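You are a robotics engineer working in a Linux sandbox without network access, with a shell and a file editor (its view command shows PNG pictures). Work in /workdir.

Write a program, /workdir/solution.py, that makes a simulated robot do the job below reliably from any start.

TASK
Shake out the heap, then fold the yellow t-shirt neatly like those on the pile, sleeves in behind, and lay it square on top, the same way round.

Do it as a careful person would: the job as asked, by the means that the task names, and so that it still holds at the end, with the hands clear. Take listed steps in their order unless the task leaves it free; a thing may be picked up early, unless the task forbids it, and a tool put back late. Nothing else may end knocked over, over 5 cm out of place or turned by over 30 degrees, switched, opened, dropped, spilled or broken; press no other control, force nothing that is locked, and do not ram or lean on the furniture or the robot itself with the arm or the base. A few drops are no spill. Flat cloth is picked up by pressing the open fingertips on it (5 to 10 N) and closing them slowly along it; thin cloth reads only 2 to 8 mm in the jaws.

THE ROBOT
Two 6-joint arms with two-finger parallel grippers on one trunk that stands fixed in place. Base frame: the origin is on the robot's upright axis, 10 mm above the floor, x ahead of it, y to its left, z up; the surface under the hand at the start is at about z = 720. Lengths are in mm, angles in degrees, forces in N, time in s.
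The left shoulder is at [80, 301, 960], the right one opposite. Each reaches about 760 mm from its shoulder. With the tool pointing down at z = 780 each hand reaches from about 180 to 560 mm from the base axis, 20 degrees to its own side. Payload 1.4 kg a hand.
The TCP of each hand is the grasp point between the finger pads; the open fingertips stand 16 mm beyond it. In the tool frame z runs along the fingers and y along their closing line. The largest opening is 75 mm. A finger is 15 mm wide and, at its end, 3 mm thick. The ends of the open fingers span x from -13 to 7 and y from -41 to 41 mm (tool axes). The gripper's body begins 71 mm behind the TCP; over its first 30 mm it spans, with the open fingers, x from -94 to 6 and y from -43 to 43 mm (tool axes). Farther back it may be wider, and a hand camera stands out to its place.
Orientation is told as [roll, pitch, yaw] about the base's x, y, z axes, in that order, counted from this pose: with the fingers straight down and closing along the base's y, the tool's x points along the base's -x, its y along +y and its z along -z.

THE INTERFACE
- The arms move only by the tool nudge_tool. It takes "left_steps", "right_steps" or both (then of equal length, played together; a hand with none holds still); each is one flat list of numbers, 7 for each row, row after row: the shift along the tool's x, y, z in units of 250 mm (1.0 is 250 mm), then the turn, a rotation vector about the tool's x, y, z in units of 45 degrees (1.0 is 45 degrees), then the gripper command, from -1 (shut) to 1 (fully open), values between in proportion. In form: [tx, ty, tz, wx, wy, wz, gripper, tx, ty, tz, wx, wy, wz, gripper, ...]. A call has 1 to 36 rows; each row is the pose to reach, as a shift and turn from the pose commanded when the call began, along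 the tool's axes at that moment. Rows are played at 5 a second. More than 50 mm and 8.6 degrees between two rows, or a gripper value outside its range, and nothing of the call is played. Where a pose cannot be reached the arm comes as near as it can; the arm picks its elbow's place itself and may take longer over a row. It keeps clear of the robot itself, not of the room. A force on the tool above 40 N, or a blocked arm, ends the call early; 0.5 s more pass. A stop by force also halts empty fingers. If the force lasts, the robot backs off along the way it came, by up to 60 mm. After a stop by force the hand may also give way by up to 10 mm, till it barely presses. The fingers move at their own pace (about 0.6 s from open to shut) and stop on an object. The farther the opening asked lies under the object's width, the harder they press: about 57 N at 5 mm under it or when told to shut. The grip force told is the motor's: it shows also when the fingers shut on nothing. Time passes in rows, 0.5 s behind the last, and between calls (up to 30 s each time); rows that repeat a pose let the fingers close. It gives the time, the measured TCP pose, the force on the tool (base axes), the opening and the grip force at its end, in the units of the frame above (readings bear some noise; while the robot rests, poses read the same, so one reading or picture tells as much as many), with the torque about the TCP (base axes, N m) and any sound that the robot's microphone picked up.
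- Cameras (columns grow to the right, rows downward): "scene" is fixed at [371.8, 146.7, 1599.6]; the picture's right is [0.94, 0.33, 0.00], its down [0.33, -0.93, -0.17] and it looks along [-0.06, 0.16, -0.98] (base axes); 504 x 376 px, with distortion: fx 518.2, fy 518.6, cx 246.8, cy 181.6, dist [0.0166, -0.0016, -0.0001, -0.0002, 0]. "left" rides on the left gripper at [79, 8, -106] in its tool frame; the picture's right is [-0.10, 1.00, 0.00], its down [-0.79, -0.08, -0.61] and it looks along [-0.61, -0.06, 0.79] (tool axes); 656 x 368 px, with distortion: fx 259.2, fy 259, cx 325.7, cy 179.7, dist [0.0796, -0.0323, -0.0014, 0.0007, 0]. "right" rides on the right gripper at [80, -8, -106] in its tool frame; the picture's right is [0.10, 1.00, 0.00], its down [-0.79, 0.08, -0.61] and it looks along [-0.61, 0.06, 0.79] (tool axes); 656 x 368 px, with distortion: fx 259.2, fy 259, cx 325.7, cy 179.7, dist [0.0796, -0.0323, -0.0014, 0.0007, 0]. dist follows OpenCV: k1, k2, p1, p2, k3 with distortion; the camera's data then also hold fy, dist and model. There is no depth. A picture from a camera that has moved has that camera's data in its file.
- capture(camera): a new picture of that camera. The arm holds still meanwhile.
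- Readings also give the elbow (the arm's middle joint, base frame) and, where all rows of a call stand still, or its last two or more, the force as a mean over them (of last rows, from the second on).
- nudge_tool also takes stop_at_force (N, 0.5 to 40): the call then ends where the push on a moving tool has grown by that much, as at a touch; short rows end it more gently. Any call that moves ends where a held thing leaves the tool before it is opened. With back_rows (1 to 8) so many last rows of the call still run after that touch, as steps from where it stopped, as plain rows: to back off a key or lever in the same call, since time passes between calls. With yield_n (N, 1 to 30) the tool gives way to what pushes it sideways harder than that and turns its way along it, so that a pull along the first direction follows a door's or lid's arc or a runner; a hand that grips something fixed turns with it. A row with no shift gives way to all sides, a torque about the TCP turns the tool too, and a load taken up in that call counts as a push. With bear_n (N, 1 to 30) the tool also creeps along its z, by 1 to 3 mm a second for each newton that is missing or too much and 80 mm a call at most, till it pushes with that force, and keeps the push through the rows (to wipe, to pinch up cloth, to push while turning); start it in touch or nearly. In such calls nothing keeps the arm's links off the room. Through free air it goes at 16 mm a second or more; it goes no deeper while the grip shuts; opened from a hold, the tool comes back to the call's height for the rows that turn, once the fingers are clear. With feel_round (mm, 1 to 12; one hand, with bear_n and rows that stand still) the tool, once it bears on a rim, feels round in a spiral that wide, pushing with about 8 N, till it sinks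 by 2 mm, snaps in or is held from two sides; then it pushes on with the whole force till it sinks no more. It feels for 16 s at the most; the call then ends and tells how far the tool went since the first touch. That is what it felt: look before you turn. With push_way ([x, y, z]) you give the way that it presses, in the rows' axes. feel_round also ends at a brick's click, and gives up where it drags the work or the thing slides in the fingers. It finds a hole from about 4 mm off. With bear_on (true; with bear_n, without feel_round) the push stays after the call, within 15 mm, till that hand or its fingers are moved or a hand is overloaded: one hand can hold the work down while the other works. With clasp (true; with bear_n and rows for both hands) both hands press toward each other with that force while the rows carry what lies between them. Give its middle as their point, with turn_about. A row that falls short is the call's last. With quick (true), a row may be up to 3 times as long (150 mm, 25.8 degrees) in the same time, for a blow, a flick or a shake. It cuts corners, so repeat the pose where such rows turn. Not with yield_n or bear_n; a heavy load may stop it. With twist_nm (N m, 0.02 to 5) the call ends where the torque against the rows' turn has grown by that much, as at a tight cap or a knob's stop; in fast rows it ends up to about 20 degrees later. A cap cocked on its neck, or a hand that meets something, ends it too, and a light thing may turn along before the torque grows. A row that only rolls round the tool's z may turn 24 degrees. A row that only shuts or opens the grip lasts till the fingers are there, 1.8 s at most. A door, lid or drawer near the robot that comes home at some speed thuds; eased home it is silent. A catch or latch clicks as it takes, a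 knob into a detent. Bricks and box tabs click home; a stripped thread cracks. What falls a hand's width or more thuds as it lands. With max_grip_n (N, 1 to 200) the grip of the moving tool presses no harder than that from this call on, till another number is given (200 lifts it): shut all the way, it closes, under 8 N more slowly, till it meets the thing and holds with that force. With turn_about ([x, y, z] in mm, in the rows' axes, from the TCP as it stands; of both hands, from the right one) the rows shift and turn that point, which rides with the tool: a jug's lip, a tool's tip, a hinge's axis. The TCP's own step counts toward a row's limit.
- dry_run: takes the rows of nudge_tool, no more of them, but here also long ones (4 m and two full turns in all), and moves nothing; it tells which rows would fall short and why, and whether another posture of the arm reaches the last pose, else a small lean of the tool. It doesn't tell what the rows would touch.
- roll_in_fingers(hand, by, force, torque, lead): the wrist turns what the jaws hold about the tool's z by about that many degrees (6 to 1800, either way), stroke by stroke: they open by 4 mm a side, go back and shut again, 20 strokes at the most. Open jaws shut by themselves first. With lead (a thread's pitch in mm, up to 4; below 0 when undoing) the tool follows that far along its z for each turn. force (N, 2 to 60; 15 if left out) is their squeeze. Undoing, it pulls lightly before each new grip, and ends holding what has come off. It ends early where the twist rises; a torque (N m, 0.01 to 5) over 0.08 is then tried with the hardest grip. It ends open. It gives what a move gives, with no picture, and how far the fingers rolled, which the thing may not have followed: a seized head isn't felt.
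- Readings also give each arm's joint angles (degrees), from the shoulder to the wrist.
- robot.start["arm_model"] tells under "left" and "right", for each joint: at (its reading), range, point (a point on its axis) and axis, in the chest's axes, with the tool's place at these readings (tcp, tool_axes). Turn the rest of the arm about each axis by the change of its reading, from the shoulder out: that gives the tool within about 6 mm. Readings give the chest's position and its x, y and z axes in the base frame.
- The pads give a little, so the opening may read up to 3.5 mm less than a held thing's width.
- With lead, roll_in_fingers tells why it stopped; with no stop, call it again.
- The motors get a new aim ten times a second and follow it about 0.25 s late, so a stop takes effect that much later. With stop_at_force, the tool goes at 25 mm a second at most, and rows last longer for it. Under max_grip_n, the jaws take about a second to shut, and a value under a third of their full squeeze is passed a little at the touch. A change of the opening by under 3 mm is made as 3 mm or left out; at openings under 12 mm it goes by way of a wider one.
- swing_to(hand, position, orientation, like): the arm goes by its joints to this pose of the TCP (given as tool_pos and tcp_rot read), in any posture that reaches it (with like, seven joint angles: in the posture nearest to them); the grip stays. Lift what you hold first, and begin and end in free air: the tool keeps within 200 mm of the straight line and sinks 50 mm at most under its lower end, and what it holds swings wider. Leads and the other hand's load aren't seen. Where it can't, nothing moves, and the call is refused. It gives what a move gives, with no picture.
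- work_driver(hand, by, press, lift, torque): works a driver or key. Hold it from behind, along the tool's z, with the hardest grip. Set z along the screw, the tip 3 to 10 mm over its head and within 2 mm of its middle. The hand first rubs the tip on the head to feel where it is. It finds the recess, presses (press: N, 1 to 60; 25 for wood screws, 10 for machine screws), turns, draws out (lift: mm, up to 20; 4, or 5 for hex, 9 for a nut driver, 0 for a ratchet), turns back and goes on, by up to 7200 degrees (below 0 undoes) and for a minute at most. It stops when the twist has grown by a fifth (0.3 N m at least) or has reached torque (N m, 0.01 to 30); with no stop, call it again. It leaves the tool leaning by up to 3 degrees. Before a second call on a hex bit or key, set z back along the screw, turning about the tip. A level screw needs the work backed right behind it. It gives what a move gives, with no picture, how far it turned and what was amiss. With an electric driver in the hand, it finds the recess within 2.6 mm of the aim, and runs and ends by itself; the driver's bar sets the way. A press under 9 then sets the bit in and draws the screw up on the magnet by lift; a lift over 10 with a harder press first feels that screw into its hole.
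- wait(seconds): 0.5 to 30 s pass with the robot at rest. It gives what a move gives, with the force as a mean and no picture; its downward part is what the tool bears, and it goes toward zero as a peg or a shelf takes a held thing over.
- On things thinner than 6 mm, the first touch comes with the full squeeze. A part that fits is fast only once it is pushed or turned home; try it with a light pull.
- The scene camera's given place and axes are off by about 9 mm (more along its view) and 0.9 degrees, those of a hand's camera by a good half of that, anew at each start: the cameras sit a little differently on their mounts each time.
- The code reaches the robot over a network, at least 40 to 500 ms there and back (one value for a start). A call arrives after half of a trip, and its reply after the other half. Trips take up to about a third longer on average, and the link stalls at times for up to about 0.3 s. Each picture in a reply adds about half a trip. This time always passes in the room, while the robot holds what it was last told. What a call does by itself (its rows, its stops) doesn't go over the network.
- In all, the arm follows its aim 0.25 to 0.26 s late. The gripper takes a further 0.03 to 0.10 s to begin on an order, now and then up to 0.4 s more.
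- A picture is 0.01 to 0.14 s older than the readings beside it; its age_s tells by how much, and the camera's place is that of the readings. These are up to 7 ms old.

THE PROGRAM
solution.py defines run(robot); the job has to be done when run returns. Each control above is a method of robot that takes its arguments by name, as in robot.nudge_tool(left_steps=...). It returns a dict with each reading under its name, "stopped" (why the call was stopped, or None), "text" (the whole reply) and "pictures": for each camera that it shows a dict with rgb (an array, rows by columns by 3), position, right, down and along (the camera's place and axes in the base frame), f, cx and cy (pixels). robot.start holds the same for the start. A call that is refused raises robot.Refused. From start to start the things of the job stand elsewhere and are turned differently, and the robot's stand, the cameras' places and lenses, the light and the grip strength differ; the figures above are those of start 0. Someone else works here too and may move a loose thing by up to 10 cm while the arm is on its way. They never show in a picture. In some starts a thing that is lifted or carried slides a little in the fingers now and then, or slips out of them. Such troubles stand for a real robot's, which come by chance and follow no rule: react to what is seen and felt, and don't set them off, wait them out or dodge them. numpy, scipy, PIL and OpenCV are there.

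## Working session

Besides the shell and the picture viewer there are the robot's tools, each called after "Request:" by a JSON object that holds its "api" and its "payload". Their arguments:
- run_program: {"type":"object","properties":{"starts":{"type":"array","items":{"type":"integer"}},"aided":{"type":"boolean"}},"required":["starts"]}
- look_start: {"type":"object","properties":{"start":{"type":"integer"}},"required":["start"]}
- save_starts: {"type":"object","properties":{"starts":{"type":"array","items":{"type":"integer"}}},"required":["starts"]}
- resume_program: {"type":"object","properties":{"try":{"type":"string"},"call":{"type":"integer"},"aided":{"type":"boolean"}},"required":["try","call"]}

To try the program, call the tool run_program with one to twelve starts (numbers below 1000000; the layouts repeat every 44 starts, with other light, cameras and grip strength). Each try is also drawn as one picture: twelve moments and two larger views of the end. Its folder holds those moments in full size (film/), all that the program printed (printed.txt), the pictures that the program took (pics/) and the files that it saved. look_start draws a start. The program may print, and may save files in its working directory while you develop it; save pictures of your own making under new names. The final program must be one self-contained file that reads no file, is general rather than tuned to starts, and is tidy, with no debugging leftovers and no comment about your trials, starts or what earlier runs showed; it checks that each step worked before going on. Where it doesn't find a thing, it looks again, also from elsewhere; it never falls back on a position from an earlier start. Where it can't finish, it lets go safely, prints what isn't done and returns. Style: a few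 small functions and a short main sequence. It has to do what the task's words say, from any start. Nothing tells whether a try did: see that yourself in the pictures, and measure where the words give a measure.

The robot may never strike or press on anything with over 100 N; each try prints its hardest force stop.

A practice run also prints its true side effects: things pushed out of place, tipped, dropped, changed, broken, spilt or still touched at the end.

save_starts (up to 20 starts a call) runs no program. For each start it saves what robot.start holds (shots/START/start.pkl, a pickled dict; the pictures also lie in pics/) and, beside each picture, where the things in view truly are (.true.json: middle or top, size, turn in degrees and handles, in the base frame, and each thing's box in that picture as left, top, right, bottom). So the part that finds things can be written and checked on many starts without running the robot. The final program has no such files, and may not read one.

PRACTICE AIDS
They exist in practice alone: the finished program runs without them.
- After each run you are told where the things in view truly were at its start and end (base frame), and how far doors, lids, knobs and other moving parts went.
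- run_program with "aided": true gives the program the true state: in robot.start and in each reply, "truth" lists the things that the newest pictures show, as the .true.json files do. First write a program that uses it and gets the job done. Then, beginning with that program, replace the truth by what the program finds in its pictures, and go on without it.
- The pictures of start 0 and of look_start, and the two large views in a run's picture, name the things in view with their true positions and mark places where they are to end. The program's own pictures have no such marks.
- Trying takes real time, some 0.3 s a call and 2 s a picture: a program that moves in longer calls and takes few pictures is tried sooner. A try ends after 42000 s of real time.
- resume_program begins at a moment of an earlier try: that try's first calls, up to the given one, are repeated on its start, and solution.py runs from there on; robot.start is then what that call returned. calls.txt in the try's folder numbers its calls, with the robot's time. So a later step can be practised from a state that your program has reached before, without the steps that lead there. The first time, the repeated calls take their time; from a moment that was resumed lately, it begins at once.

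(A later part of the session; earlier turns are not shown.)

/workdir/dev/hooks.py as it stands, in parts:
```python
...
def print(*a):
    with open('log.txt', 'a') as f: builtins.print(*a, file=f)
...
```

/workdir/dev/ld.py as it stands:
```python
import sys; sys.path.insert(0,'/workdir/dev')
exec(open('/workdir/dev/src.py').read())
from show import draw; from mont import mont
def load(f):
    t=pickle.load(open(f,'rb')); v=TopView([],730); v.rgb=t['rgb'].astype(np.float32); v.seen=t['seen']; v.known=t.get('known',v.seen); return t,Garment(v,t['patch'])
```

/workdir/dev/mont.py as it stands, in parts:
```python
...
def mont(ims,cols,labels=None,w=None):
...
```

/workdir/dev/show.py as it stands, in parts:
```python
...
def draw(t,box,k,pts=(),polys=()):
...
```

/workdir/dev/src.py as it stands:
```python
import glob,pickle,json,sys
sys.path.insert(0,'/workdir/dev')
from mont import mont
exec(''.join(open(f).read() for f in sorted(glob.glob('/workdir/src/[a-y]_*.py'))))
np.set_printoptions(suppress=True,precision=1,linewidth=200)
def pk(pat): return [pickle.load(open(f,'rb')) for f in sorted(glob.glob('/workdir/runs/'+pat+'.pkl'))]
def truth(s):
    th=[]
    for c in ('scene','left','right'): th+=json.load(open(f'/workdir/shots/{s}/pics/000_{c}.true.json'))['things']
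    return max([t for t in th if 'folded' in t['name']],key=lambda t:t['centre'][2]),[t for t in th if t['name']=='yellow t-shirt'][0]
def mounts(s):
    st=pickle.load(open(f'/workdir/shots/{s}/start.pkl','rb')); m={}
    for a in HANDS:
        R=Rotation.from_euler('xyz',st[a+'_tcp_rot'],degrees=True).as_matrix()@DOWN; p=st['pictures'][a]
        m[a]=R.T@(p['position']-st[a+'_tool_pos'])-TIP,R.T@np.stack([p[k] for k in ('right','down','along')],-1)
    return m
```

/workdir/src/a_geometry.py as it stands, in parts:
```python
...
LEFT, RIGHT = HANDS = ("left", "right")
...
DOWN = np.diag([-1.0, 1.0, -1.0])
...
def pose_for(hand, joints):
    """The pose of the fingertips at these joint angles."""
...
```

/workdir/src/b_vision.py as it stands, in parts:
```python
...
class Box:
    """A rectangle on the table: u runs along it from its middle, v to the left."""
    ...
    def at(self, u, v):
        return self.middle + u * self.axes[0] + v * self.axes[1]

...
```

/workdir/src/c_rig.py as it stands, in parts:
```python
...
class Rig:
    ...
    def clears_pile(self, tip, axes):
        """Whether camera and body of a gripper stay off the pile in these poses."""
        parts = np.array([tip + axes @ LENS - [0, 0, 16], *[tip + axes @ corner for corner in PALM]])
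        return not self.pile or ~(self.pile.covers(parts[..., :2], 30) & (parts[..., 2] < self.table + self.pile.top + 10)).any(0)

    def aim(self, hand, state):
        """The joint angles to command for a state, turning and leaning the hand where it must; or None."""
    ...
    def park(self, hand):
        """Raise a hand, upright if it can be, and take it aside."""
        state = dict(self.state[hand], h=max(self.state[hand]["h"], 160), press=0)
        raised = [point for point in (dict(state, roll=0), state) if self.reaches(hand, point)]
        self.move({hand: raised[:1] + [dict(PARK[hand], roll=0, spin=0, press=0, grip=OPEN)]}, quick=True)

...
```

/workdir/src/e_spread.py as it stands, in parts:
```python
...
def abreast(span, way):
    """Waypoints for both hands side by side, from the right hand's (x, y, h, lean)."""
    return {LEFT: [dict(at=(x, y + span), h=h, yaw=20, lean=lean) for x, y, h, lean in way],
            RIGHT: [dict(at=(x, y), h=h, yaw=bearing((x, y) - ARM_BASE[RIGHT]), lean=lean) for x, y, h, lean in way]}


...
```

View /workdir/view/a.png

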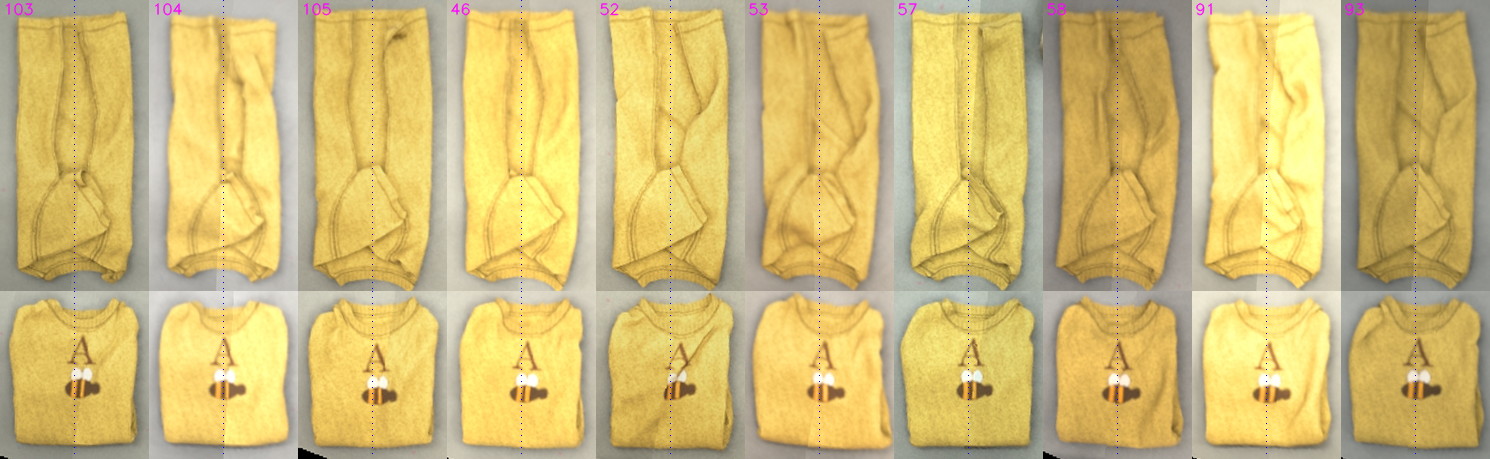

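```bash
cd /workdir && awk '/^\[128 /,/^\[137 /' runs/097_start56/log.txt | cut -c1-250; grep ^pile runs/097_start56/log.txt; awk '/^span/,/survey spread area [0-9]* print [0-9.]* .*0\.[5-9]/' runs/097_start57/log.txt | grep -E ' R \[3[0-9][0-9] 1' | cut -c1-200 | head -4; python3 dev/fake.py <<'E'
r=pickle.load(open(sorted(__import__('glob').glob('/workdir/runs/097_start56/rig*.pk'))[0],'rb'))
rig.pile=Box(*r['pb'],r['ph']); print([rig.pile.at(i*110,j*92).round() for i in(-1,1) for j in (-1,1)])
way=[(545, 155, 235, 66), (497, 155, 165, 54), (449, 155, 115, 45), (403, 155, 82, 40), (360, 153, 62, 36),(321, 152, 54, 30)]
for dy in (0,30,60):
  for p in abreast(460,np.array(way)+[0,dy,0,0])[RIGHT]:
    j=rig.aim(RIGHT,dict(p,roll=0,spin=0,grip=0,press=0,at=np.array(p['at']))); tip,ax=pose_for(RIGHT,j); print(dy,p['at'],p['h'],round(p['yaw']),p['lean'],Rotation.from_matrix(ax@DOWN).as_euler('ZYX',degrees=True).round(),rig.clears_pile(tip,ax))
E
```

```text
[128 t=175 w=693] L [421 630 437] l59 e[  1 -10  -2] g2.6 R [417 184 431] l67 e[-3  4 -8] g4.4 
span 460
[129 t=178 w=747] L [420 632 436] l59 e[ 1 -8 -3] g2.6 R [415 187 431] l67 e[-5  8 -8] g4.4 
[130 t=181 w=787] L [473 607 398] l71 e[ 3 -8 -7] g2.6 R [464 164 398] l71 e[-6  9 -7] g4.4 
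[131 t=184 w=833] L [322 602  54] l29 e[  1 -10  -6] g2.4 R [320 157  59] l31 e[-1  5  0] g4.2 
[132 t=186 w=850] L [321 610 117] l30 e[ 0 -2 -2] g34.4 R [320 152 115] l30 e[-1  0 -4] g35.2 
[133 t=189 w=851] R [ 292 -482  241] l10 e[ 2 -2 -1] g75.0 
[134 t=191 w=852] L [468 338 344] l-18 e[ 1 -5 -3] g75.0 
[136 t=192 w=854] L [459 213 344] l-18 e[ 0 -2 -2] g75.0 
[138 t=194 w=855] L [361 576 346] l-18 e[-3  3  0] g75.0 
[140 t=196 w=857] L [434 466 346] l-18 e[0 0 0] g75.0 
[141] survey spread area 102560 print 0.000 ([[594, 498], [536, 183], [370, 199], [337, 612], [360, 384]], 0.69, 32)
CHECKPOINT spread 141
laid off [ 43. -20.] -9 642.0
[142 t=199 w=859] L [498 345  56] l0 e[1 0 1] g75.0 
[143 t=203 w=886] L [538 325  95] l-0 e[-2  1 -5] g75.0 
[144 t=204 w=887] R [ 291 -482  240] l10 e[ 1 -2 -1] g75.0 
[145 t=207 w=889] L [470 290 346] l-17 e[ 1  1 -1] g75.0 
[147 t=208 w=890] L [451 416 345] l-18 e[-1  0 -2] g75.0 
[149 t=210 w=892] L [396 532 345] l-18 e[-1  0 -1] g75.0 
[151 t=212 w=894] L [444 161 345] l-18 e[-1 -2 -1] g75.0 
[152] survey spread area 103564 print 0.000 ([[629, 484], [567, 169], [400, 187], [360, 600], [392, 372]], 0.7, 32)
CHECKPOINT spread 152
laid off [11. -7.] -8 644.0
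flap left 67 [369.3 469.1]
flap right 75 [349. 276.]
[153 t=216 w=897] L [369 470  52] l25 e[0 0 2] g26.0 R [350 276  54] l38 e[1 0 2] g26.2 
[154 t=221 w=942] L [366 468  14] l25 e[-3 -1 -2] g2.0 R [350 278  18] l38 e[1 2 0] g1.8 
[157 t=224 w=981] L [229 494  16] l18 e[ 1 -2  1] g2.0 R [192 298  27] l45 e[3 5 9] g1.8 
[158 t=227 w=1001] L [317 495 134] l24 e[-1 -1 -1] g24.8 R [281 292 131] l39 e[ 1 -2 -5] g24.6 
[159 t=230 w=1003] R [ 293 -481  243] l10 e[ 3 -1  1] g74.8 
[160 t=232 w=1004] L [470 265 343] l-18 e[ 3 -4 -3] g74.8 
[162 t=234 w=1005] L [459 398 345] l-18 e[ 2  1 -2] g74.8 
[164 t=235 w=1007] L [324 611 345] l-18 e[ 0 -1 -1] g74.8 
[166 t=237 w=1008] L [407 514 345] l-18 e[ 0 -1 -1] g74.8 
[168 t=239 w=1010] L [435 141 349] l-18 e[-3 -4  3] g74.8 
[169] survey spread area 111688 print 0.000 ([[561, 432], [439, 137], [273, 239], [316, 603], [254, 395]], 0.75, 33)
CHECKPOINT spread 169
ends [278. 220.] [308. 610.] True
[170 t=243 w=1013] L [305 610  42] l19 e[-4  0 -7] g28.0 R [277 215  38] l19 e[ -1  -5 -10] g28.0 
[171 t=247 w=1051] L [305 609  12] l19 e[-3 -1 -4] g2.8 R [276 217   8] l19 e[-2 -3 -7] g2.0 
[172 t=250 w=1093] L [417 542 437] l60 e[-3  2 -2] g2.4 R [418 182 426] l66 e[ -2   2 -13] g2.0 
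[173 t=251 w=1104] L [420 564 437] l59 e[ 0 -1 -2] g2.6 R [418 182 427] l66 e[ -2   2 -13] g2.0 
[174 t=252 w=1113] L [419 588 437] l59 e[-1 -2 -2] g2.6 R [418 182 427] l66 e[ -2   2 -13] g2.0 
[175 t=253 w=1122] L [419 610 437] l59 e[-1 -5 -2] g2.6 R [418 182 426] l66 e[ -2   2 -13] g2.0 
[176 t=254 w=1131] L [421 628 436] l59 e[  1 -12  -3] g2.6 R [417 184 429] l66 e[ -3   4 -11] g2.0 
span 460
[177 t=257 w=1170] L [419 632 432] l58 e[-1 -8 -7] g2.6 R [412 189 438] l68 e[-8 10 -1] g2.0 
[178 t=262 w=1218] L [500 714  65] l49 e[  0 -10  -3] g2.4 R [493 273  76] l59 e[-7  9  7] g2.0 
[179 t=264 w=1236] L [445 651 133] l14 e[0 1 1] g2.4 
[180] survey spread area 40512 print 0.000 ([[325, 484], [430, 266], [373, 262], [449, 645], [359, 510]], 0.37, 137)
[181 t=267 w=1255] R [500 265 123] l60 e[ 0  0 -6] g35.0 
[182 t=270 w=1282] R [ 292 -481  243] l10 e[ 2 -1  1] g74.4 
[183 t=274 w=1320] L [346 209  21] l42 e[-2  4  1] g2.4 
[184 t=276 w=1341] L [345 206  78] l42 e[-3  1 -3] g35.6 
[185 t=278 w=1342] L [468 301 346] l-18 e[-1 -2 -1] g74.6 
[187 t=279 w=1343] L [449 179 347] l-18 e[-1  2  1] g74.6 
[189 t=281 w=1345] L [389 546 347] l-18 e[0 3 0] g74.6 
[190] survey spread area 50628 print 0.000 ([[305, 465], [435, 266], [391, 246], [347, 195], [318, 439]], 0.35, 38)
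[191 t=285 w=1347] L [537 295  54] l20 e[1 1 5] g27.6 R [343 210  55] l32 e[1 2 4] g27.6 
[192 t=290 w=1393] L [531 295  10] l20 e[-5  1 -5] g3.2 R [340 207   8] l31 e[-2 -1 -9] g3.4 
[193 t=296 w=1458] L [420 400 435] l60 e[ 0  0 -3] g3.2 R [419 181 432] l67 e[-1  1 -7] g3.4 
[194 t=297 w=1472] L [418 457 433] l59 e[-2 -3 -6] g3.2 R [419 181 432] l67 e[-1  1 -7] g3.4 
[195 t=298 w=1487] L [419 517 434] l59 e[-1 -3 -4] g3.2 R [419 181 432] l67 e[-1  1 -7] g3.4 
[196 t=300 w=1503] L [420 576 436] l60 e[ 0 -4 -3] g3.2 R [419 181 432] l67 e[-1  1 -7] g3.4 
[197 t=301 w=1516] L [423 623 435] l59 e[  3 -17  -4] g3.2 R [415 188 436] l68 e[-5  8 -4] g3.4 
span 438
[198 t=304 w=1551] L [418 611 434] l59 e[-2 -7 -5] g3.2 R [416 187 434] l68 e[-4  7 -6] g3.4 
[199 t=307 w=1572] L [471 586 398] l71 e[ 1 -7 -7] g3.2 R [464 163 400] l71 e[-6  8 -4] g3.4 
[200 t=310 w=1603] L [320 579  53] l29 e[ -1 -11  -6] g3.2 R [320 159  61] l31 e[-1  7  2] g3.4 
[201 t=312 w=1620] L [321 589 116] l30 e[ 0 -1 -3] g35.2 R [319 151 116] l30 e[-2 -1 -3] g35.4 
[202 t=315 w=1622] R [ 291 -480  243] l10 e[1 0 2] g75.0 
[203 t=317 w=1623] L [466 287 343] l-18 e[-3 -3 -4] g75.0 
[205 t=318 w=1624] L [452 418 347] l-18 e[0 1 0] g75.0 
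[207 t=320 w=1626] L [395 533 346] l-18 e[-1  1  0] g75.0 
[208] survey spread area 71784 print 0.000 ([[497, 338], [411, 603], [461, 585], [319, 160], [449, 326]], 0.5, 48)
CHECKPOINT spread 208
ends [486. 346.] [280. 576.] False
[209 t=323 w=1628] L [483 347  42] l-1 e[-3  1 -3] g28.4 
[210 t=327 w=1664] L [482 348   8] l-1 e[-4  2 -4] g3.6 
[211 t=331 w=1703] L [428 639 434] l59 e[-2 -1 -4] g3.6 
[212 t=335 w=1740] L [348 207  17] l0 e[0 2 3] g3.6 
[213 t=337 w=1758] L [346 206  73] l-0 e[-2  1 -1] g34.6 
[214 t=338 w=1764] R [ 290 -480  243] l10 e[0 0 1] g75.0 
[215 t=340 w=1765] L [467 347 346] l-18 e[ 1 -2 -1] g74.6 
[217 t=341 w=1767] L [432 473 347] l-18 e[1 2 0] g74.6 
[219 t=343 w=1768] L [358 581 344] l-18 e[-2  3 -3] g74.6 
[221 t=345 w=1770] L [414  96 347] l-17 e[-3 -4  0] g74.6 
[222] survey spread area 58960 print 0.000 ([[349, 194], [468, 436], [506, 648], [467, 420], [312, 564]], 0.4, 42)
CHECKPOINT spread 222
ends [342. 210.] [486. 652.] False
[223 t=349 w=1773] L [480 654  38] l19 e[ -6   2 -10] g28.2 R [335 206  39] l22 e[ -7  -4 -10] g28.4 
[224 t=353 w=1802] L [482 651  11] l19 e[-4 -1 -5] g3.4 R [339 207   7] l22 e[-3 -3 -9] g2.6 
[225 t=357 w=1834] L [419 539 435] l59 e[-1 -1 -4] g3.4 R [416 182 433] l67 e[-4  2 -6] g2.4 
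[226 t=358 w=1842] L [417 564 438] l60 e[-3 -1 -1] g3.4 R [416 182 433] l67 e[-4  2 -6] g2.4 
[227 t=358 w=1851] L [418 589 437] l60 e[-2 -1 -2] g3.4 R [416 182 433] l67 e[-4  2 -6] g2.4 
[228 t=359 w=1859] L [418 615 437] l60 e[-2  0 -2] g3.4 R [416 182 433] l67 e[-4  2 -6] g2.4 
[229 t=360 w=1867] L [419 638 437] l60 e[-1 -2 -2] g3.4 R [416 182 433] l67 e[-4  2 -6] g2.4 
span 460
[230 t=363 w=1896] L [415 641 433] l59 e[-5  2 -6] g3.4 R [417 182 433] l67 e[-3  2 -6] g2.4 
[231 t=366 w=1916] L [424 697 403] l71 e[-1 -3 -2] g3.4 R [425 240 398] l71 e[ 0  0 -6] g2.4 
[232 t=369 w=1942] L [279 697  60] l31 e[3 0 1] g3.4 R [277 240  64] l31 e[1 3 5] g2.4 
[233 t=371 w=1954] L [276 694 116] l30 e[ 0 -3 -3] g35.4 R [276 236 113] l29 e[ 0 -1 -6] g35.4 
[234 t=374 w=1956] R [ 294 -482  241] l10 e[ 4 -2 -1] g75.0 
[235 t=376 w=1957] L [461 386 344] l-18 e[ 2 -3 -3] g75.0 
[237 t=377 w=1958] L [413 509 346] l-18 e[ 1  1 -1] g75.0 
[239 t=379 w=1960] L [331 608 347] l-18 e[1 1 1] g75.0 
[241 t=381 w=1962] L [467 261 345] l-18 e[ 0 -1 -1] g75.0 
[242] survey spread area 92796 print 0.000 ([[293, 213], [478, 418], [293, 710], [571, 372], [456, 612]], 0.62, 22)
CHECKPOINT spread 242
ends [550. 376.] [266. 706.] False
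[243 t=384 w=1964] L [541 376  38] l0 e[-9  0 -8] g28.4 
[244 t=388 w=1992] L [546 378   7] l0 e[-4  2 -5] g2.2 
[245 t=392 w=2030] L [428 639 436] l60 e[-2 -1 -3] g2.2 
[246 t=397 w=2070] L [347 208  17] l-0 e[-1  3  3] g2.2 
[247 t=399 w=2088] L [346 207  73] l-0 e[-2  2 -1] g34.4 
[248 t=400 w=2089] R [ 293 -482  241] l10 e[ 3 -2 -1] g75.0 
[249 t=402 w=2090] L [403 519 345] l-18 e[-1 -1 -2] g74.4 
[251 t=404 w=2091] L [454 403 346] l-18 e[-1  0 -1] g74.4 
[253 t=406 w=2093] L [438 151 347] l-18 e[-3  0  0] g74.4 
[255 t=407 w=2094] L [467 278 346] l-18 e[-1  2  0] g74.4 
[256] survey spread area 60844 print 0.000 ([[407, 414], [360, 480], [405, 652], [359, 184], [464, 406]], 0.41, 47)
CHECKPOINT spread 256
ends [342. 200.] [442. 522.] False
[257 t=411 w=2097] L [438 520  44] l19 e[-4 -2 -5] g28.0 R [339 195  36] l21 e[ -3  -6 -13] g28.4 
[258 t=415 w=2133] L [438 520  11] l19 e[-4 -2 -5] g4.2 R [340 197   8] l20 e[-3 -3 -8] g3.2 
[259 t=418 w=2165] L [418 515 436] l59 e[-2 -2 -3] g4.2 R [418 183 434] l67 e[-2  3 -5] g3.2 
[260 t=419 w=2174] L [420 541 436] l59 e[ 0 -7 -3] g4.2 R [417 184 433] l67 e[-3  4 -6] g3.2 
[261 t=420 w=2186] L [421 561 434] l59 e[  2 -17  -4] g4.2 R [414 187 435] l68 e[-6  7 -5] g3.2 
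span 377
[262 t=424 w=2219] L [418 548 433] l59 e[-2 -8 -6] g4.2 R [415 185 431] l67 e[-5  5 -8] g3.2 
[263 t=426 w=2240] L [426 606 404] l71 e[  1 -10  -1] g4.2 R [420 244 405] l72 e[-5  4  1] g3.2 
[264 t=429 w=2268] L [279 607  59] l30 e[ 3 -7  0] g4.2 R [277 246  69] l32 e[ 1  9 10] g3.2 
[265 t=431 w=2280] L [277 611 117] l30 e[ 1 -2 -3] g35.2 R [274 236 114] l29 e[-2 -1 -5] g35.2 
[266 t=434 w=2281] R [ 291 -481  241] l10 e[ 1 -1 -1] g75.0 
[267 t=436 w=2282] L [463 365 348] l-18 e[ 0 -3  1] g75.0 
[269 t=437 w=2284] L [421 491 346] l-18 e[-1  2 -1] g75.0 
[271 t=439 w=2285] L [273 648 347] l-18 e[-4  3  0] g75.0 
[273 t=441 w=2287] L [346 590 347] l-18 e[ 0 -3  0] g75.0 
[274] survey spread area 70660 print 0.000 ([[380, 557], [417, 548], [332, 697], [302, 254], [312, 503]], 0.48, 43)
CHECKPOINT spread 274
ends [270. 262.] [524. 506.] False
[275 t=444 w=2290] L [520 503  45] l19 e[-3 -3 -4] g27.6 R [271 260  44] l27 e[ 1 -2 -6] g28.0 
[276 t=448 w=2321] L [519 505   8] l19 e[-5 -1 -7] g2.6 R [270 260  12] l27 e[ 0 -2 -5] g2.6 
[277 t=452 w=2349] L [419 533 433] l59 e[-1  1 -6] g2.6 R [419 183 429] l67 e[ -1   3 -10] g2.4 
[278 t=453 w=2357] L [418 559 436] l60 e[-2  0 -3] g2.6 R [419 182 429] l67 e[ -1   2 -10] g2.4 
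[279 t=453 w=2365] L [419 585 435] l60 e[-1 -1 -4] g2.6 R [419 182 429] l67 e[ -1   2 -10] g2.4 
[280 t=455 w=2373] L [420 607 436] l59 e[ 0 -6 -3] g2.6 R [419 183 429] l67 e[ -2   3 -10] g2.4 
[281 t=455 w=2381] L [420 629 435] l59 e[  0 -11  -4] g2.6 R [418 184 430] l67 e[-2  4 -9] g2.4 
span 460
[282 t=459 w=2416] L [420 633 429] l58 e[  0  -7 -10] g2.6 R [415 188 435] l68 e[-5  8 -4] g2.4 
[283 t=461 w=2443] L [428 689 403] l71 e[  3 -11  -1] g2.6 R [419 245 404] l72 e[-6  5  0] g2.4 
[284 t=464 w=2473] L [276 688  58] l29 e[ 1 -9 -2] g2.6 R [277 249  70] l33 e[ 1 12 11] g2.4 
[285 t=467 w=2486] L [275 696 115] l30 e[-1 -1 -4] g34.6 R [273 237 112] l29 e[-3  0 -7] g35.4 
[286 t=469 w=2487] R [ 291 -483  242] l10 e[ 1 -3  0] g75.0 
[287 t=471 w=2488] L [385 548 344] l-18 e[ 0  0 -3] g74.6 
[289 t=473 w=2490] L [445 435 344] l-18 e[-1 -1 -2] g74.6 
[291 t=474 w=2491] L [275 648 346] l-18 e[-3  3 -1] g74.6 
[293 t=477 w=2493] L [450 179 347] l-18 e[-2 -4  1] g74.6 
[295 t=478 w=2495] L [469 312 345] l-18 e[ 0  2 -2] g74.6 
[296] survey spread area 101752 print 0.000 ([[338, 566], [324, 606], [598, 546], [229, 351], [457, 326]], 0.67, 28)
CHECKPOINT spread 296
ends [238. 324.] [580. 558.] False
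[297 t=482 w=2498] L [563 543 163] l24 e[-17 -15 115] g27.8 R [239 310 163] l43 e[  1 -13 111] g28.4  left hand out of reach, approached as far as the arm can: row 9 (row 9: the arm would meet the other arm; short by 21.0 mm and 2.0 degrees) right ha
starting afresh: left hand out of reach, approached as far as the arm can
[300 t=486 w=2500] L [565 543 168] l25 e[2 0 1] g50.4 R [239 311 171] l42 e[0 0 1] g50.2 
[301 t=487 w=2501] L [231 643 221] l10 e[ 1  3 -1] g74.4 
[302 t=490 w=2503] R [ 293 -480  240] l10 e[ 3  0 -1] g75.0 
[303 t=492 w=2503] R [ 292 -480  240] l10 e[ 2  0 -1] g75.0 
[304 t=494 w=2504] L [459 396 342] l-18 e[ 2 -1 -4] g74.4 
[306 t=495 w=2506] L [408 516 346] l-18 e[1 1 0] g74.4 
[308 t=497 w=2507] L [275 648 345] l-18 e[-3  2 -2] g74.4 
[310 t=499 w=2509] L [468 269 345] l-18 e[ 0 -2 -1] g74.4 
[311] survey spread area 101176 print 0.000 ([[338, 566], [324, 606], [598, 546], [229, 351], [457, 326]], 0.67, 28)
CHECKPOINT spread 311
ends [238. 326.] [580. 558.] False
[312 t=502 w=2512] L [573 550 160] l25 e[ -7  -9 112] g28.0 R [242 303 159] l42 e[  4 -23 108] g28.4  left hand out of reach, approached as far as the arm can: row 9 (row 9: the arm would meet the other arm; short by 13.0 mm and 1.0 degrees) right ha
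starting afresh: left hand out of reach, approached as far as the arm can
[315 t=506 w=2513] L [574 549 164] l25 e[ 1  0 -1] g49.6 R [242 302 166] l42 e[0 0 0] g50.2 
[316 t=508 w=2514] L [230 642 221] l10 e[ 0  2 -1] g74.8 
[317 t=511 w=2516] R [ 291 -482  240] l10 e[ 1 -2 -1] g75.0 
[318 t=512 w=2517] R [ 290 -483  240] l10 e[ 0 -3 -1] g75.0 
[319 t=514 w=2518] L [408 516 342] l-18 e[ 1  0 -4] g74.8 
[321 t=515 w=2519] L [456 398 343] l-18 e[-1  0 -4] g74.8 
[323 t=517 w=2520] L [276 649 347] l-18 e[-2  3  0] g74.8 
[325 t=519 w=2522] L [470 271 345] l-18 e[ 2  1 -1] g74.8 
[326] survey spread area 101504 print 0.000 ([[338, 566], [324, 606], [598, 546], [229, 351], [457, 326]], 0.67, 28)
CHECKPOINT spread 326
ends [236. 328.] [580. 558.] False
[327 t=522 w=2525] L [572 549 155] l25 e[ -8  -9 107] g27.6 R [239 303 159] l42 e[  3 -24 108] g28.0  left hand out of reach, approached as far as the arm can: row 9 (row 9: the arm would meet the other arm; short by 11.0 mm and 1.0 degrees) right ha
starting afresh: left hand out of reach, approached as far as the arm can
[330 t=526 w=2526] L [573 549 161] l25 e[0 0 2] g49.6 R [239 303 167] l42 e[-1  0  1] g49.6 
[331 t=527 w=2527] L [228 644 221] l10 e[-2  4 -1] g74.8 
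[332 t=530 w=2529] R [ 292 -483  241] l10 e[ 2 -3 -1] g74.6 
[333 t=532 w=2530] R [ 292 -483  241] l10 e[ 2 -3 -1] g74.6 
[334 t=534 w=2531] L [408 517 343] l-18 e[ 1  1 -4] g74.8 
[336 t=535 w=2532] L [457 396 345] l-18 e[ 0 -2 -2] g74.8 
[338 t=537 w=2534] L [275 646 346] l-18 e[-3  0  0] g74.8 
[340 t=539 w=2535] L [468 267 346] l-18 e[ 1 -3 -1] g74.8 
[341] survey spread area 101276 print 0.000 ([[338, 566], [324, 606], [598, 546], [229, 351], [457, 326]], 0.67, 28)
CHECKPOINT spread 341
ends [236. 328.] [580. 556.] False
[342 t=542 w=2538] L [572 545 157] l25 e[ -8 -11 109] g28.0 R [238 304 159] l42 e[  2 -24 107] g28.2  left hand out of reach, approached as far as the arm can: row 9 (row 9: the arm would meet the other arm; short by 11.0 mm and 1.0 degrees) right ha
starting afresh: left hand out of reach, approached as far as the arm can
[345 t=546 w=2540] L [572 546 161] l25 e[0 0 0] g50.2 R [238 304 162] l42 e[ 0  0 -3] g50.2 
[346 t=547 w=2540] L [572 546 161] l25 e[345 -99 -59] g50.2 stopped in row 1 (left hand): the arm was blocked (arm near the other arm); the commanded pose is now the measured one
< truncated lines 207-257 >
...e[ 1 -2  0] g74.8 
[409 t=639 w=2806] L [412 510 347] l-18 e[ 2 -2  1] g75.0 
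[411 t=641 w=2808] L [460 392 352] l-18 e[ 2 -1  6] g75.0 
[413 t=643 w=2809] L [277 647 353] l-18 e[-1  1  6] g75.0 
[415 t=645 w=2811] L [470 262 349] l-17 e[ 2 -3  3] g75.0 
[416] survey spread area 110540 print 0.000 ([[554, 324], [537, 619], [268, 692], [213, 271], [313, 442]], 0.73, 37)
CHECKPOINT spread 416
laid off [ 63. -81.] 3 701.0
[417 t=648 w=2814] L [429 388  60] l0 e[ 1 -1  5] g75.0 
[418 t=652 w=2830] L [490 296 101] l-0 e[-1 -1  1] g75.0 
[419 t=654 w=2831] R [ 291 -482  242] l10 e[ 1 -2  0] g74.8 
[420 t=656 w=2832] L [459 392 349] l-18 e[1 1 2] g75.0 
[422 t=658 w=2834] L [411 511 350] l-18 e[0 1 3] g75.0 
[424 t=659 w=2835] L [275 648 351] l-18 e[-3  2  4] g75.0 
[426 t=662 w=2837] L [470 261 351] l-17 e[ 2 -3  5] g75.0 
[427] survey spread area 110556 print 0.000 ([[554, 324], [537, 619], [268, 692], [213, 271], [313, 442]], 0.73, 37)
CHECKPOINT spread 427
laid off [ 65. -89.] 1 707.0
[428 t=665 w=2840] L [427 389  60] l0 e[1 1 5] g75.0 
[429 t=669 w=2855] L [490 288 101] l-0 e[0 0 0] g75.0 
[430 t=670 w=2856] R [ 291 -482  242] l10 e[ 1 -2  0] g74.8 
[431 t=673 w=2857] L [460 391 349] l-18 e[2 0 2] g75.0 
[433 t=674 w=2858] L [411 511 348] l-18 e[0 1 2] g75.0 
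[435 t=676 w=2860] L [274 646 349] l-18 e[-3  0  2] g75.0 
[437 t=678 w=2862] L [469 261 351] l-17 e[ 2 -2  4] g75.0 
[438] survey spread area 110404 print 0.000 ([[554, 324], [537, 619], [268, 692], [213, 271], [313, 442]], 0.73, 37)
CHECKPOINT spread 438
laid off [ 62. -89.] 1 706.0
[439 t=682 w=2864] L [426 386  59] l0 e[ 0 -1  4] g75.0 
[440 t=686 w=2880] L [489 288 101] l-0 e[ 0 -2  1] g75.0 
[441 t=687 w=2880] R [ 291 -482  242] l10 e[ 1 -2  0] g74.8 
[442 t=690 w=2881] L [413 508 347] l-18 e[ 2 -1  0] g75.0 
[444 t=691 w=2883] L [459 391 349] l-18 e[1 0 3] g75.0 
[446 t=693 w=2885] L [275 647 353] l-18 e[-2  1  6] g75.0 
[448 t=695 w=2886] L [469 261 352] l-18 e[ 2 -2  5] g75.0 
[449] survey spread area 110496 print 0.000 ([[554, 324], [537, 619], [268, 692], [213, 271], [313, 442]], 0.73, 37)
CHECKPOINT spread 449
laid off [ 63. -82.] 3 701.0
[450 t=698 w=2889] L [429 389  60] l0 e[ 1 -1  5] g75.0 
[451 t=703 w=2905] L [491 298 101] l-0 e[0 1 1] g75.0 
[452 t=704 w=2905] R [ 291 -482  242] l10 e[ 1 -2  0] g74.8 
[453 t=707 w=2907] L [461 392 348] l-18 e[2 1 1] g75.0 
[455 t=708 w=2908] L [413 510 350] l-18 e[2 0 4] g75.0 
[457 t=710 w=2910] L [274 648 351] l-18 e[-4  2  4] g75.0 
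[459 t=712 w=2911] L [468 260 350] l-17 e[ 1 -4  4] g75.0 
[460] survey spread area 110436 print 0.000 ([[554, 324], [537, 619], [268, 692], [213, 271], [313, 442]], 0.73, 37)
CHECKPOINT spread 460
laid off [ 63. -81.] 3 700.0
[461 t=716 w=2914] L [429 389  61] l0 e[1 0 6] g75.0 
[462 t=720 w=2929] L [491 297 102] l-0 e[ 0 -1  2] g75.0 
[463 t=721 w=2930] R [ 291 -482  242] l10 e[ 1 -2  0] g74.8 
[464 t=724 w=2931] L [414 508 349] l-18 e[ 3 -1  3] g75.0 
[466 t=725 w=2933] L [460 389 351] l-18 e[ 1 -2  5] g75.0 
[468 t=727 w=2934] L [274 647 350] l-18 e[-4  1  3] g75.0 
[470 t=729 w=2936] L [467 260 352] l-17 e[ 0 -4  6] g75.0 
[471] survey spread area 110628 print 0.000 ([[554, 324], [537, 619], [268, 692], [213, 271], [313, 442]], 0.73, 37)
CHECKPOINT spread 471
laid off [ 63. -82.] 3 702.0
[472 t=732 w=2939] L [428 388  60] l-0 e[ 0 -1  5] g75.0 
[473 t=737 w=2957] L [491 295 102] l-0 e[ 1 -1  2] g75.0 
[474 t=738 w=2957] R [ 291 -482  242] l10 e[ 1 -2  0] g74.8 
[475 t=740 w=2958] L [412 508 348] l-18 e[ 1 -1  2] g75.0 
[477 t=742 w=2960] L [460 390 351] l-18 e[ 1 -1  4] g75.0 
[479 t=744 w=2961] L [274 646 348] l-18 e[-3  0  2] g75.0 
[481 t=746 w=2963] L [468 259 351] l-18 e[ 1 -4  4] g75.0 
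[482] survey spread area 110632 print 0.000 ([[554, 324], [537, 619], [268, 692], [213, 271], [313, 442]], 0.73, 37)
CHECKPOINT spread 482
laid off [ 63. -81.] 3 701.0
[483 t=749 w=2966] L [429 389  61] l0 e[ 1 -1  6] g75.0 
[484 t=754 w=2982] L [490 298 101] l-0 e[-1  0  1] g75.0 
[485 t=755 w=2983] R [ 291 -482  242] l10 e[ 1 -2  0] g74.8 
[486 t=757 w=2984] L [411 507 349] l-18 e[ 0 -3  2] g75.0 
[488 t=759 w=2986] L [457 392 351] l-18 e[-1  0  4] g75.0 
[490 t=761 w=2987] L [274 646 351] l-18 e[-4  0  4] g75.0 
[492 t=763 w=2989] L [468 260 353] l-18 e[ 1 -4  7] g75.0 
[493] survey spread area 110540 print 0.000 ([[554, 324], [537, 619], [268, 692], [213, 271], [313, 442]], 0.73, 37)
CHECKPOINT spread 493
laid off [ 63. -81.] 3 700.0
[494 t=766 w=2991] L [428 389  61] l-0 e[0 0 6] g75.0 
[495 t=771 w=3008] L [492 298 102] l-0 e[1 0 2] g75.0 
[496 t=772 w=3008] R [ 291 -482  242] l10 e[ 1 -2  0] g74.8 
[497 t=774 w=3010] L [413 508 349] l-18 e[ 2 -2  3] g75.0 
[499 t=776 w=3011] L [460 391 349] l-18 e[1 0 2] g75.0 
[501 t=777 w=3013] L [277 648 351] l-18 e[-1  2  4] g75.0 
[503 t=780 w=3014] L [468 261 352] l-18 e[ 1 -2  5] g75.0 
[504] survey spread area 110748 print 0.000 ([[554, 324], [537, 619], [268, 692], [213, 271], [313, 442]], 0.73, 37)
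CHECKPOINT spread 504
laid off [ 63. -82.] 3 702.0
[505 t=783 w=3017] L [427 389  60] l0 e[0 0 5] g75.0 
[506 t=787 w=3032] L [490 296 101] l-0 e[-1  0  1] g75.0 
[507 t=788 w=3033] R [ 291 -482  242] l10 e[ 1 -2  0] g74.8 
[508 t=791 w=3034] L [413 508 348] l-18 e[ 2 -2  1] g75.0 
[510 t=792 w=3035] L [459 391 348] l-18 e[0 0 2] g75.0 
[512 t=794 w=3036] L [274 650 351] l-18 e[-3  4  5] g75.0 
[514 t=796 w=3038] L [470 262 353] l-18 e[ 3 -2  6] g75.0 
[515] survey spread area 110656 print 0.000 ([[554, 324], [537, 619], [268, 692], [213, 271], [313, 442]], 0.73, 37)
CHECKPOINT spread 515
laid off [ 64. -87.] 2 705.0
[516 t=799 w=3041] L [427 388  58] l0 e[0 0 3] g75.0 
[517 t=804 w=3055] L [491 290 101] l-0 e[0 0 1] g75.0 
[518 t=805 w=3056] R [ 291 -482  242] l10 e[ 1 -2  0] g74.8 
[519 t=808 w=3057] L [412 509 347] l-18 e[ 1 -1  0] g75.0 
[521 t=809 w=3059] L [460 390 350] l-18 e[2 0 4] g75.0 
[523 t=811 w=3060] L [274 646 352] l-19 e[-4  0  6] g75.0 
[525 t=813 w=3062] L [466 260 351] l-18 e[-1 -3  4] g75.0 
[526] survey spread area 110500 print 0.000 ([[554, 324], [537, 619], [268, 692], [213, 271], [313, 442]], 0.73, 37)
CHECKPOINT spread 526
laid off [ 65. -91.] 0 708.0
[527 t=816 w=3064] L [425 388  61] l-0 e[-1  0  6] g75.0 
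[528 t=821 w=3077] L [490 286 101] l-0 e[ 0 -1  1] g75.0 
[529 t=822 w=3078] R [ 291 -482  242] l10 e[ 1 -2  0] g74.8 
[530 t=824 w=3079] L [412 508 349] l-18 e[ 1 -2  2] g75.0 
[532 t=826 w=3080] L [459 390 354] l-18 e[ 0 -1  8] g75.0 
[534 t=827 w=3082] L [276 642 351] l-18 e[-2 -4  5] g75.0 
[536 t=830 w=3083] L [469 261 351] l-18 e[ 2 -2  4] g75.0 
[537] survey spread area 110644 print 0.000 ([[554, 324], [537, 619], [268, 692], [213, 271], [313, 442]], 0.73, 37)
CHECKPOINT spread 537
laid off [ 65. -90.] 1 708.0
[538 t=833 w=3086] L [428 388  59] l0 e[2 0 4] g75.0 
[539 t=837 w=3098] L [491 287 101] l-0 e[ 1 -1  1] g75.0 
[540 t=838 w=3099] R [ 291 -482  242] l10 e[ 1 -2  0] g74.8 
[541 t=841 w=3100] L [412 508 350] l-18 e[ 1 -2  4] g75.0 
[543 t=842 w=3102] L [458 391 351] l-18 e[0 0 5] g75.0 
[545 t=844 w=3103] L [274 646 352] l-18 e[-4  1  5] g75.0 
[547 t=846 w=3105] L [468 263 351] l-17 e[ 0 -1  5] g75.0 
[548] survey spread area 110728 print 0.000 ([[554, 324], [537, 619], [268, 692], [213, 271], [313, 442]], 0.73, 37)
CHECKPOINT spread 548
laid off [ 65. -90.] 1 707.0
[549 t=850 w=3107] L [427 388  59] l0 e[2 0 4] g75.0 
[550 t=854 w=3120] L [490 287 101] l-0 e[ 0 -1  1] g75.0 
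[551 t=855 w=3121] R [ 291 -482  242] l10 e[ 1 -2  0] g74.8 
[552 t=858 w=3122] L [412 508 349] l-18 e[ 2 -2  2] g75.0 
[554 t=859 w=3123] L [460 391 351] l-18 e[ 1 -1  5] g75.0 
[556 t=861 w=3125] L [277 647 350] l-18 e[-1  1  3] g75.0 
[558 t=863 w=3127] L [469 262 352] l-17 e[ 2 -1  5] g75.0 
[559] survey spread area 110684 print 0.000 ([[554, 324], [537, 619], [268, 692], [213, 271], [313, 442]], 0.73, 37)
CHECKPOINT spread 559
laid off [ 64. -85.] 2 704.0
[560 t=866 w=3129] L [428 389  61] l0 e[1 0 6] g75.0 
[561 t=871 w=3143] L [491 294 101] l-0 e[0 0 1] g75.0 
[562 t=872 w=3143] R [ 291 -482  242] l10 e[ 1 -2  0] g74.8 
[563 t=874 w=3144] L [414 508 350] l-18 e[ 3 -2  3] g75.0 
[565 t=876 w=3146] L [460 391 350] l-18 e[1 0 4] g75.0 
[567 t=878 w=3147] L [275 647 349] l-18 e[-3  1  3] g75.0 
[569 t=880 w=3149] L [468 262 352] l-17 e[ 1 -2  5] g75.0 
[570] survey spread area 110380 print 0.000 ([[554, 324], [537, 619], [268, 692], [213, 271], [313, 442]], 0.73, 37)
CHECKPOINT spread 570
laid off [ 63. -81.] 3 700.0
[571 t=883 w=3151] L [428 390  62] l0 e[0 1 7] g75.0 
[572 t=888 w=3166] L [489 300 100] l-0 e[-2  1  0] g75.0 
[573 t=889 w=3166] R [ 291 -482  242] l10 e[ 1 -2  0] g74.8 
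[574 t=892 w=3167] L [460 392 351] l-18 e[1 1 4] g75.0 
[576 t=893 w=3169] L [412 510 351] l-18 e[1 0 5] g75.0 
[578 t=895 w=3170] L [276 646 350] l-18 e[-2  0  3] g75.0 
[580 t=897 w=3172] L [468 262 349] l-17 e[ 1 -2  3] g75.0 
[581] survey spread area 110360 print 0.000 ([[554, 324], [537, 619], [268, 692], [213, 271], [313, 442]], 0.73, 37)
CHECKPOINT spread 581
laid off [ 64. -88.] 1 706.0
[582 t=900 w=3174] L [427 388  60] l0 e[1 0 5] g75.0 
[583 t=905 w=3187] L [491 290 100] l-0 e[0 0 0] g75.0 
[584 t=906 w=3188] R [ 291 -482  242] l10 e[ 1 -2  0] g74.8 
[585 t=908 w=3189] L [411 509 349] l-18 e[ 0 -1  2] g75.0 
[587 t=910 w=3190] L [459 389 352] l-18 e[ 0 -1  5] g75.0 
[589 t=911 w=3192] L [274 647 351] l-18 e[-4  1  4] g75.0 
[591 t=914 w=3194] L [468 260 352] l-18 e[ 1 -3  6] g75.0 
[592] survey spread area 110896 print 0.000 ([[554, 324], [537, 619], [268, 692], [213, 271], [313, 442]], 0.73, 37)
CHECKPOINT spread 592
laid off [ 65. -92.] 0 709.0
[593 t=917 w=3196] L [426 388  60] l0 e[1 0 5] g75.0 
[594 t=921 w=3209] L [490 285 101] l-0 e[ 0 -1  1] g75.0 
[595 t=922 w=3209] R [ 291 -482  242] l10 e[ 1 -2  0] g74.8 
[596 t=925 w=3210] L [459 392 350] l-18 e[1 1 3] g75.0 
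[598 t=926 w=3212] L [410 512 350] l-18 e[-1  2  3] g75.0 
[600 t=928 w=3213] L [274 647 350] l-18 e[-3  1  4] g75.0 
[602 t=930 w=3215] L [468 261 349] l-17 e[ 1 -3  2] g75.0 
[603] survey spread area 110664 print 0.000 ([[554, 324], [537, 619], [268, 692], [213, 271], [313, 442]], 0.73, 37)
CHECKPOINT spread 603
laid off [ 63. -80.] 3 700.0
[604 t=933 w=3217] L [429 390  60] l-0 e[0 0 5] g75.0 
[605 t=938 w=3234] L [490 297 100] l-0 e[-1 -1  0] g75.0 
[606 t=939 w=3235] R [ 291 -482  242] l10 e[ 1 -2  0] g74.8 
[607 t=941 w=3236] L [412 509 348] l-18 e[ 1 -1  1] g75.0 
[609 t=943 w=3238] L [459 390 352] l-18 e[ 0 -1  5] g75.0 
[611 t=945 w=3239] L [275 649 353] l-18 e[-3  4  6] g75.0 
[613 t=947 w=3241] L [468 261 352] l-18 e[ 1 -2  5] g75.0 
[614] survey spread area 110716 print 0.000 ([[554, 324], [537, 619], [268, 692], [213, 271], [313, 442]], 0.73, 37)
CHECKPOINT spread 614
laid off [ 63. -84.] 3 703.0
[615 t=950 w=3244] L [428 388  60] l0 e[ 1 -1  5] g75.0 
[616 t=955 w=3260] L [490 295 101] l-0 e[0 1 1] g75.0 
[617 t=956 w=3260] R [ 291 -482  242] l10 e[ 1 -2  0] g74.8 
[618 t=959 w=3262] L [460 392 348] l-18 e[1 1 2] g75.0 
[620 t=960 w=3263] L [410 510 348] l-18 e[0 0 1] g75.0 
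[622 t=962 w=3265] L [274 646 349] l-18 e[-4  0  2] g75.0 
[624 t=964 w=3266] L [468 260 350] l-17 e[ 1 -4  4] g75.0 
[625] survey spread area 110376 print 0.000 ([[554, 324], [537, 619], [268, 692], [213, 271], [313, 442]], 0.73, 37)
CHECKPOINT spread 625
laid off [ 62. -89.] 1 707.0
[626 t=967 w=3269] L [426 386  60] l0 e[ 0 -1  5] g75.0 
[627 t=972 w=3283] L [488 288 101] l-0 e[ 0 -1  1] g75.0 
[628 t=973 w=3284] R [ 291 -482  242] l10 e[ 1 -2  0] g74.8 
[629 t=975 w=3285] L [414 508 347] l-18 e[ 3 -2  1] g75.0 
[631 t=977 w=3287] L [460 390 352] l-18 e[ 1 -1  6] g75.0 
[633 t=979 w=3288] L [274 649 351] l-18 e[-4  3  4] g75.0 
[635 t=981 w=3290] L [467 259 352] l-17 e[ 0 -4  5] g75.0 
[636] survey spread area 110588 print 0.000 ([[554, 324], [537, 619], [268, 692], [213, 271], [313, 442]], 0.73, 37)
CHECKPOINT spread 636
laid off [ 64. -88.] 1 707.0
[637 t=984 w=3293] L [426 387  60] l0 e[ 0 -1  5] g75.0 
[638 t=989 w=3308] L [489 289 101] l-0 e[-1 -1  0] g75.0 
[639 t=990 w=3309] R [ 291 -482  242] l10 e[ 1 -2  0] g74.8 
[640 t=992 w=3310] L [412 508 349] l-18 e[ 1 -2  2] g75.0 
[642 t=994 w=3312] L [459 388 350] l-18 e[ 1 -3  3] g75.0 
[644 t=996 w=3313] L [277 644 350] l-18 e[ 0 -2  4] g75.0 
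[646 t=998 w=3315] L [468 261 350] l-18 e[ 1 -3  3] g75.0 
[647] survey spread area 110940 print 0.000 ([[554, 324], [537, 619], [268, 692], [213, 271], [313, 442]], 0.73, 37)
CHECKPOINT spread 647
Traceback (most recent call last):
  File "solution.py", line 1209, in run
    try: main(Spy(robot))
         ~~~~^^^^^^^^^^^^
  File "solution.py", line 1251, in main
    real_run(robot); rig = robot.rig
    ~~~~~~~~^^^^^^^
  File "solution.py", line 1147, in run
    persist(rig, 6, fold_and_stack)
    ~~~~~~~^^^^^^^^^^^^^^^^^^^^^^^^
  File "solution.py", line 683, in persist
    return step(rig)
  File "solution.py", line 1128, in fold_and_stack
    shirt = spread(rig)
  File "solution.py", line 868, in spread
    checkpoint(rig, 'spread')  # DEV
    ~~~~~~~~~~^^^^^^^^^^^^^^^
  File "solution.py", line 1193, in checkpoint
    if name == 'spread' and time.time() - s.t0 > LIMIT[0]: raise TimeUp
                                                           ^^^^^^^^^^^^
<run_path>.TimeUp

pile [352.4  57.5] -26 [214.3 179.5] 38 [-34.6   1.4]
[131 t=176 w=736] L [319 605  53] l29 e[-2 -7 -6] g3.0 R [321 152  59] l30 e[0 0 0] g2.9 
[132 t=179 w=756] L [319 609 113] l30 e[-2 -3 -6] g35.0 R [322 152 114] l29 e[ 1  0 -5] g35.5 
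[385 t=627 w=3528] L [320 604  55] l30 e[-1 -8 -4] g2.3 R [323 161  58] l31 e[ 2  9 -1] g1.9 
[386 t=629 w=3540] L [321 611 116] l30 e[ 0 -1 -3] g35.3 R [319 152 114] l30 e[-2  0 -5] g34.9 
[array([213.,  24.]), array([294., 189.]), array([410., -74.]), array([492.,  91.])]
0 (np.int64(545), np.int64(155)) 235 43 66 [ 43. -66.   0.] True
0 (np.int64(497), np.int64(155)) 165 46 54 [ 46. -54.   0.] True
0 (np.int64(449), np.int64(155)) 115 49 45 [ 49. -45.  -0.] True
0 (np.int64(403), np.int64(155)) 82 53 40 [ 53. -40.  -0.] True
0 (np.int64(360), np.int64(153)) 62 56 36 [ 56. -36.   0.] True
0 (np.int64(321), np.int64(152)) 54 60 30 [ 60. -30.   0.] True
30 (np.int64(545), np.int64(185)) 235 45 66 [ 45. -66.   0.] True
30 (np.int64(497), np.int64(185)) 165 48 54 [ 48. -54.   0.] True
30 (np.int64(449), np.int64(185)) 115 51 45 [ 51. -45.  -0.] True
30 (np.int64(403), np.int64(185)) 82 55 40 [ 55. -40.   0.] True
30 (np.int64(360), np.int64(183)) 62 58 36 [ 58. -36.   0.] True
30 (np.int64(321), np.int64(182)) 54 62 30 [ 62. -30.  -0.] True
60 (np.int64(545), np.int64(215)) 235 47 66 [ 47. -66.  -0.] True
60 (np.int64(497), np.int64(215)) 165 50 54 [ 50. -54.   0.] True
60 (np.int64(449), np.int64(215)) 115 53 45 [ 53. -45.   0.] True
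60 (np.int64(403), np.int64(215)) 82 56 40 [ 56. -40.   0.] True
60 (np.int64(360), np.int64(213)) 62 60 36 [ 60. -36.   0.] True
60 (np.int64(321), np.int64(212)) 54 63 30 [ 63. -30.  -0.] True
```

```bash
cd /workdir
python3 - <<'E'
exec(open('dev/ld.py').read())
import glob
ims=[];lab=[]
for s in (46,53,57,58,91,93,104,105):
    fs=[f for f in sorted(glob.glob(f'runs/097_start{s}/*_again.top'))]; T=[pickle.load(open(f,'rb')) for f in fs]; k=[i for i,t in enumerate(T) if t['seen'].mean()>0.2][:11]
    for i in k: ims.append(draw(T[i],[170,700,110,750],4.8)); lab.append(f'{s} '+fs[i].split('/')[-1][:3])
    for _ in range(11-len(k)): ims.append(np.zeros((8,8,3),np.uint8)); lab.append('')
cv2.imwrite('view/a.png',mont(ims,11,lab))
E
```

```text
(no output)
```

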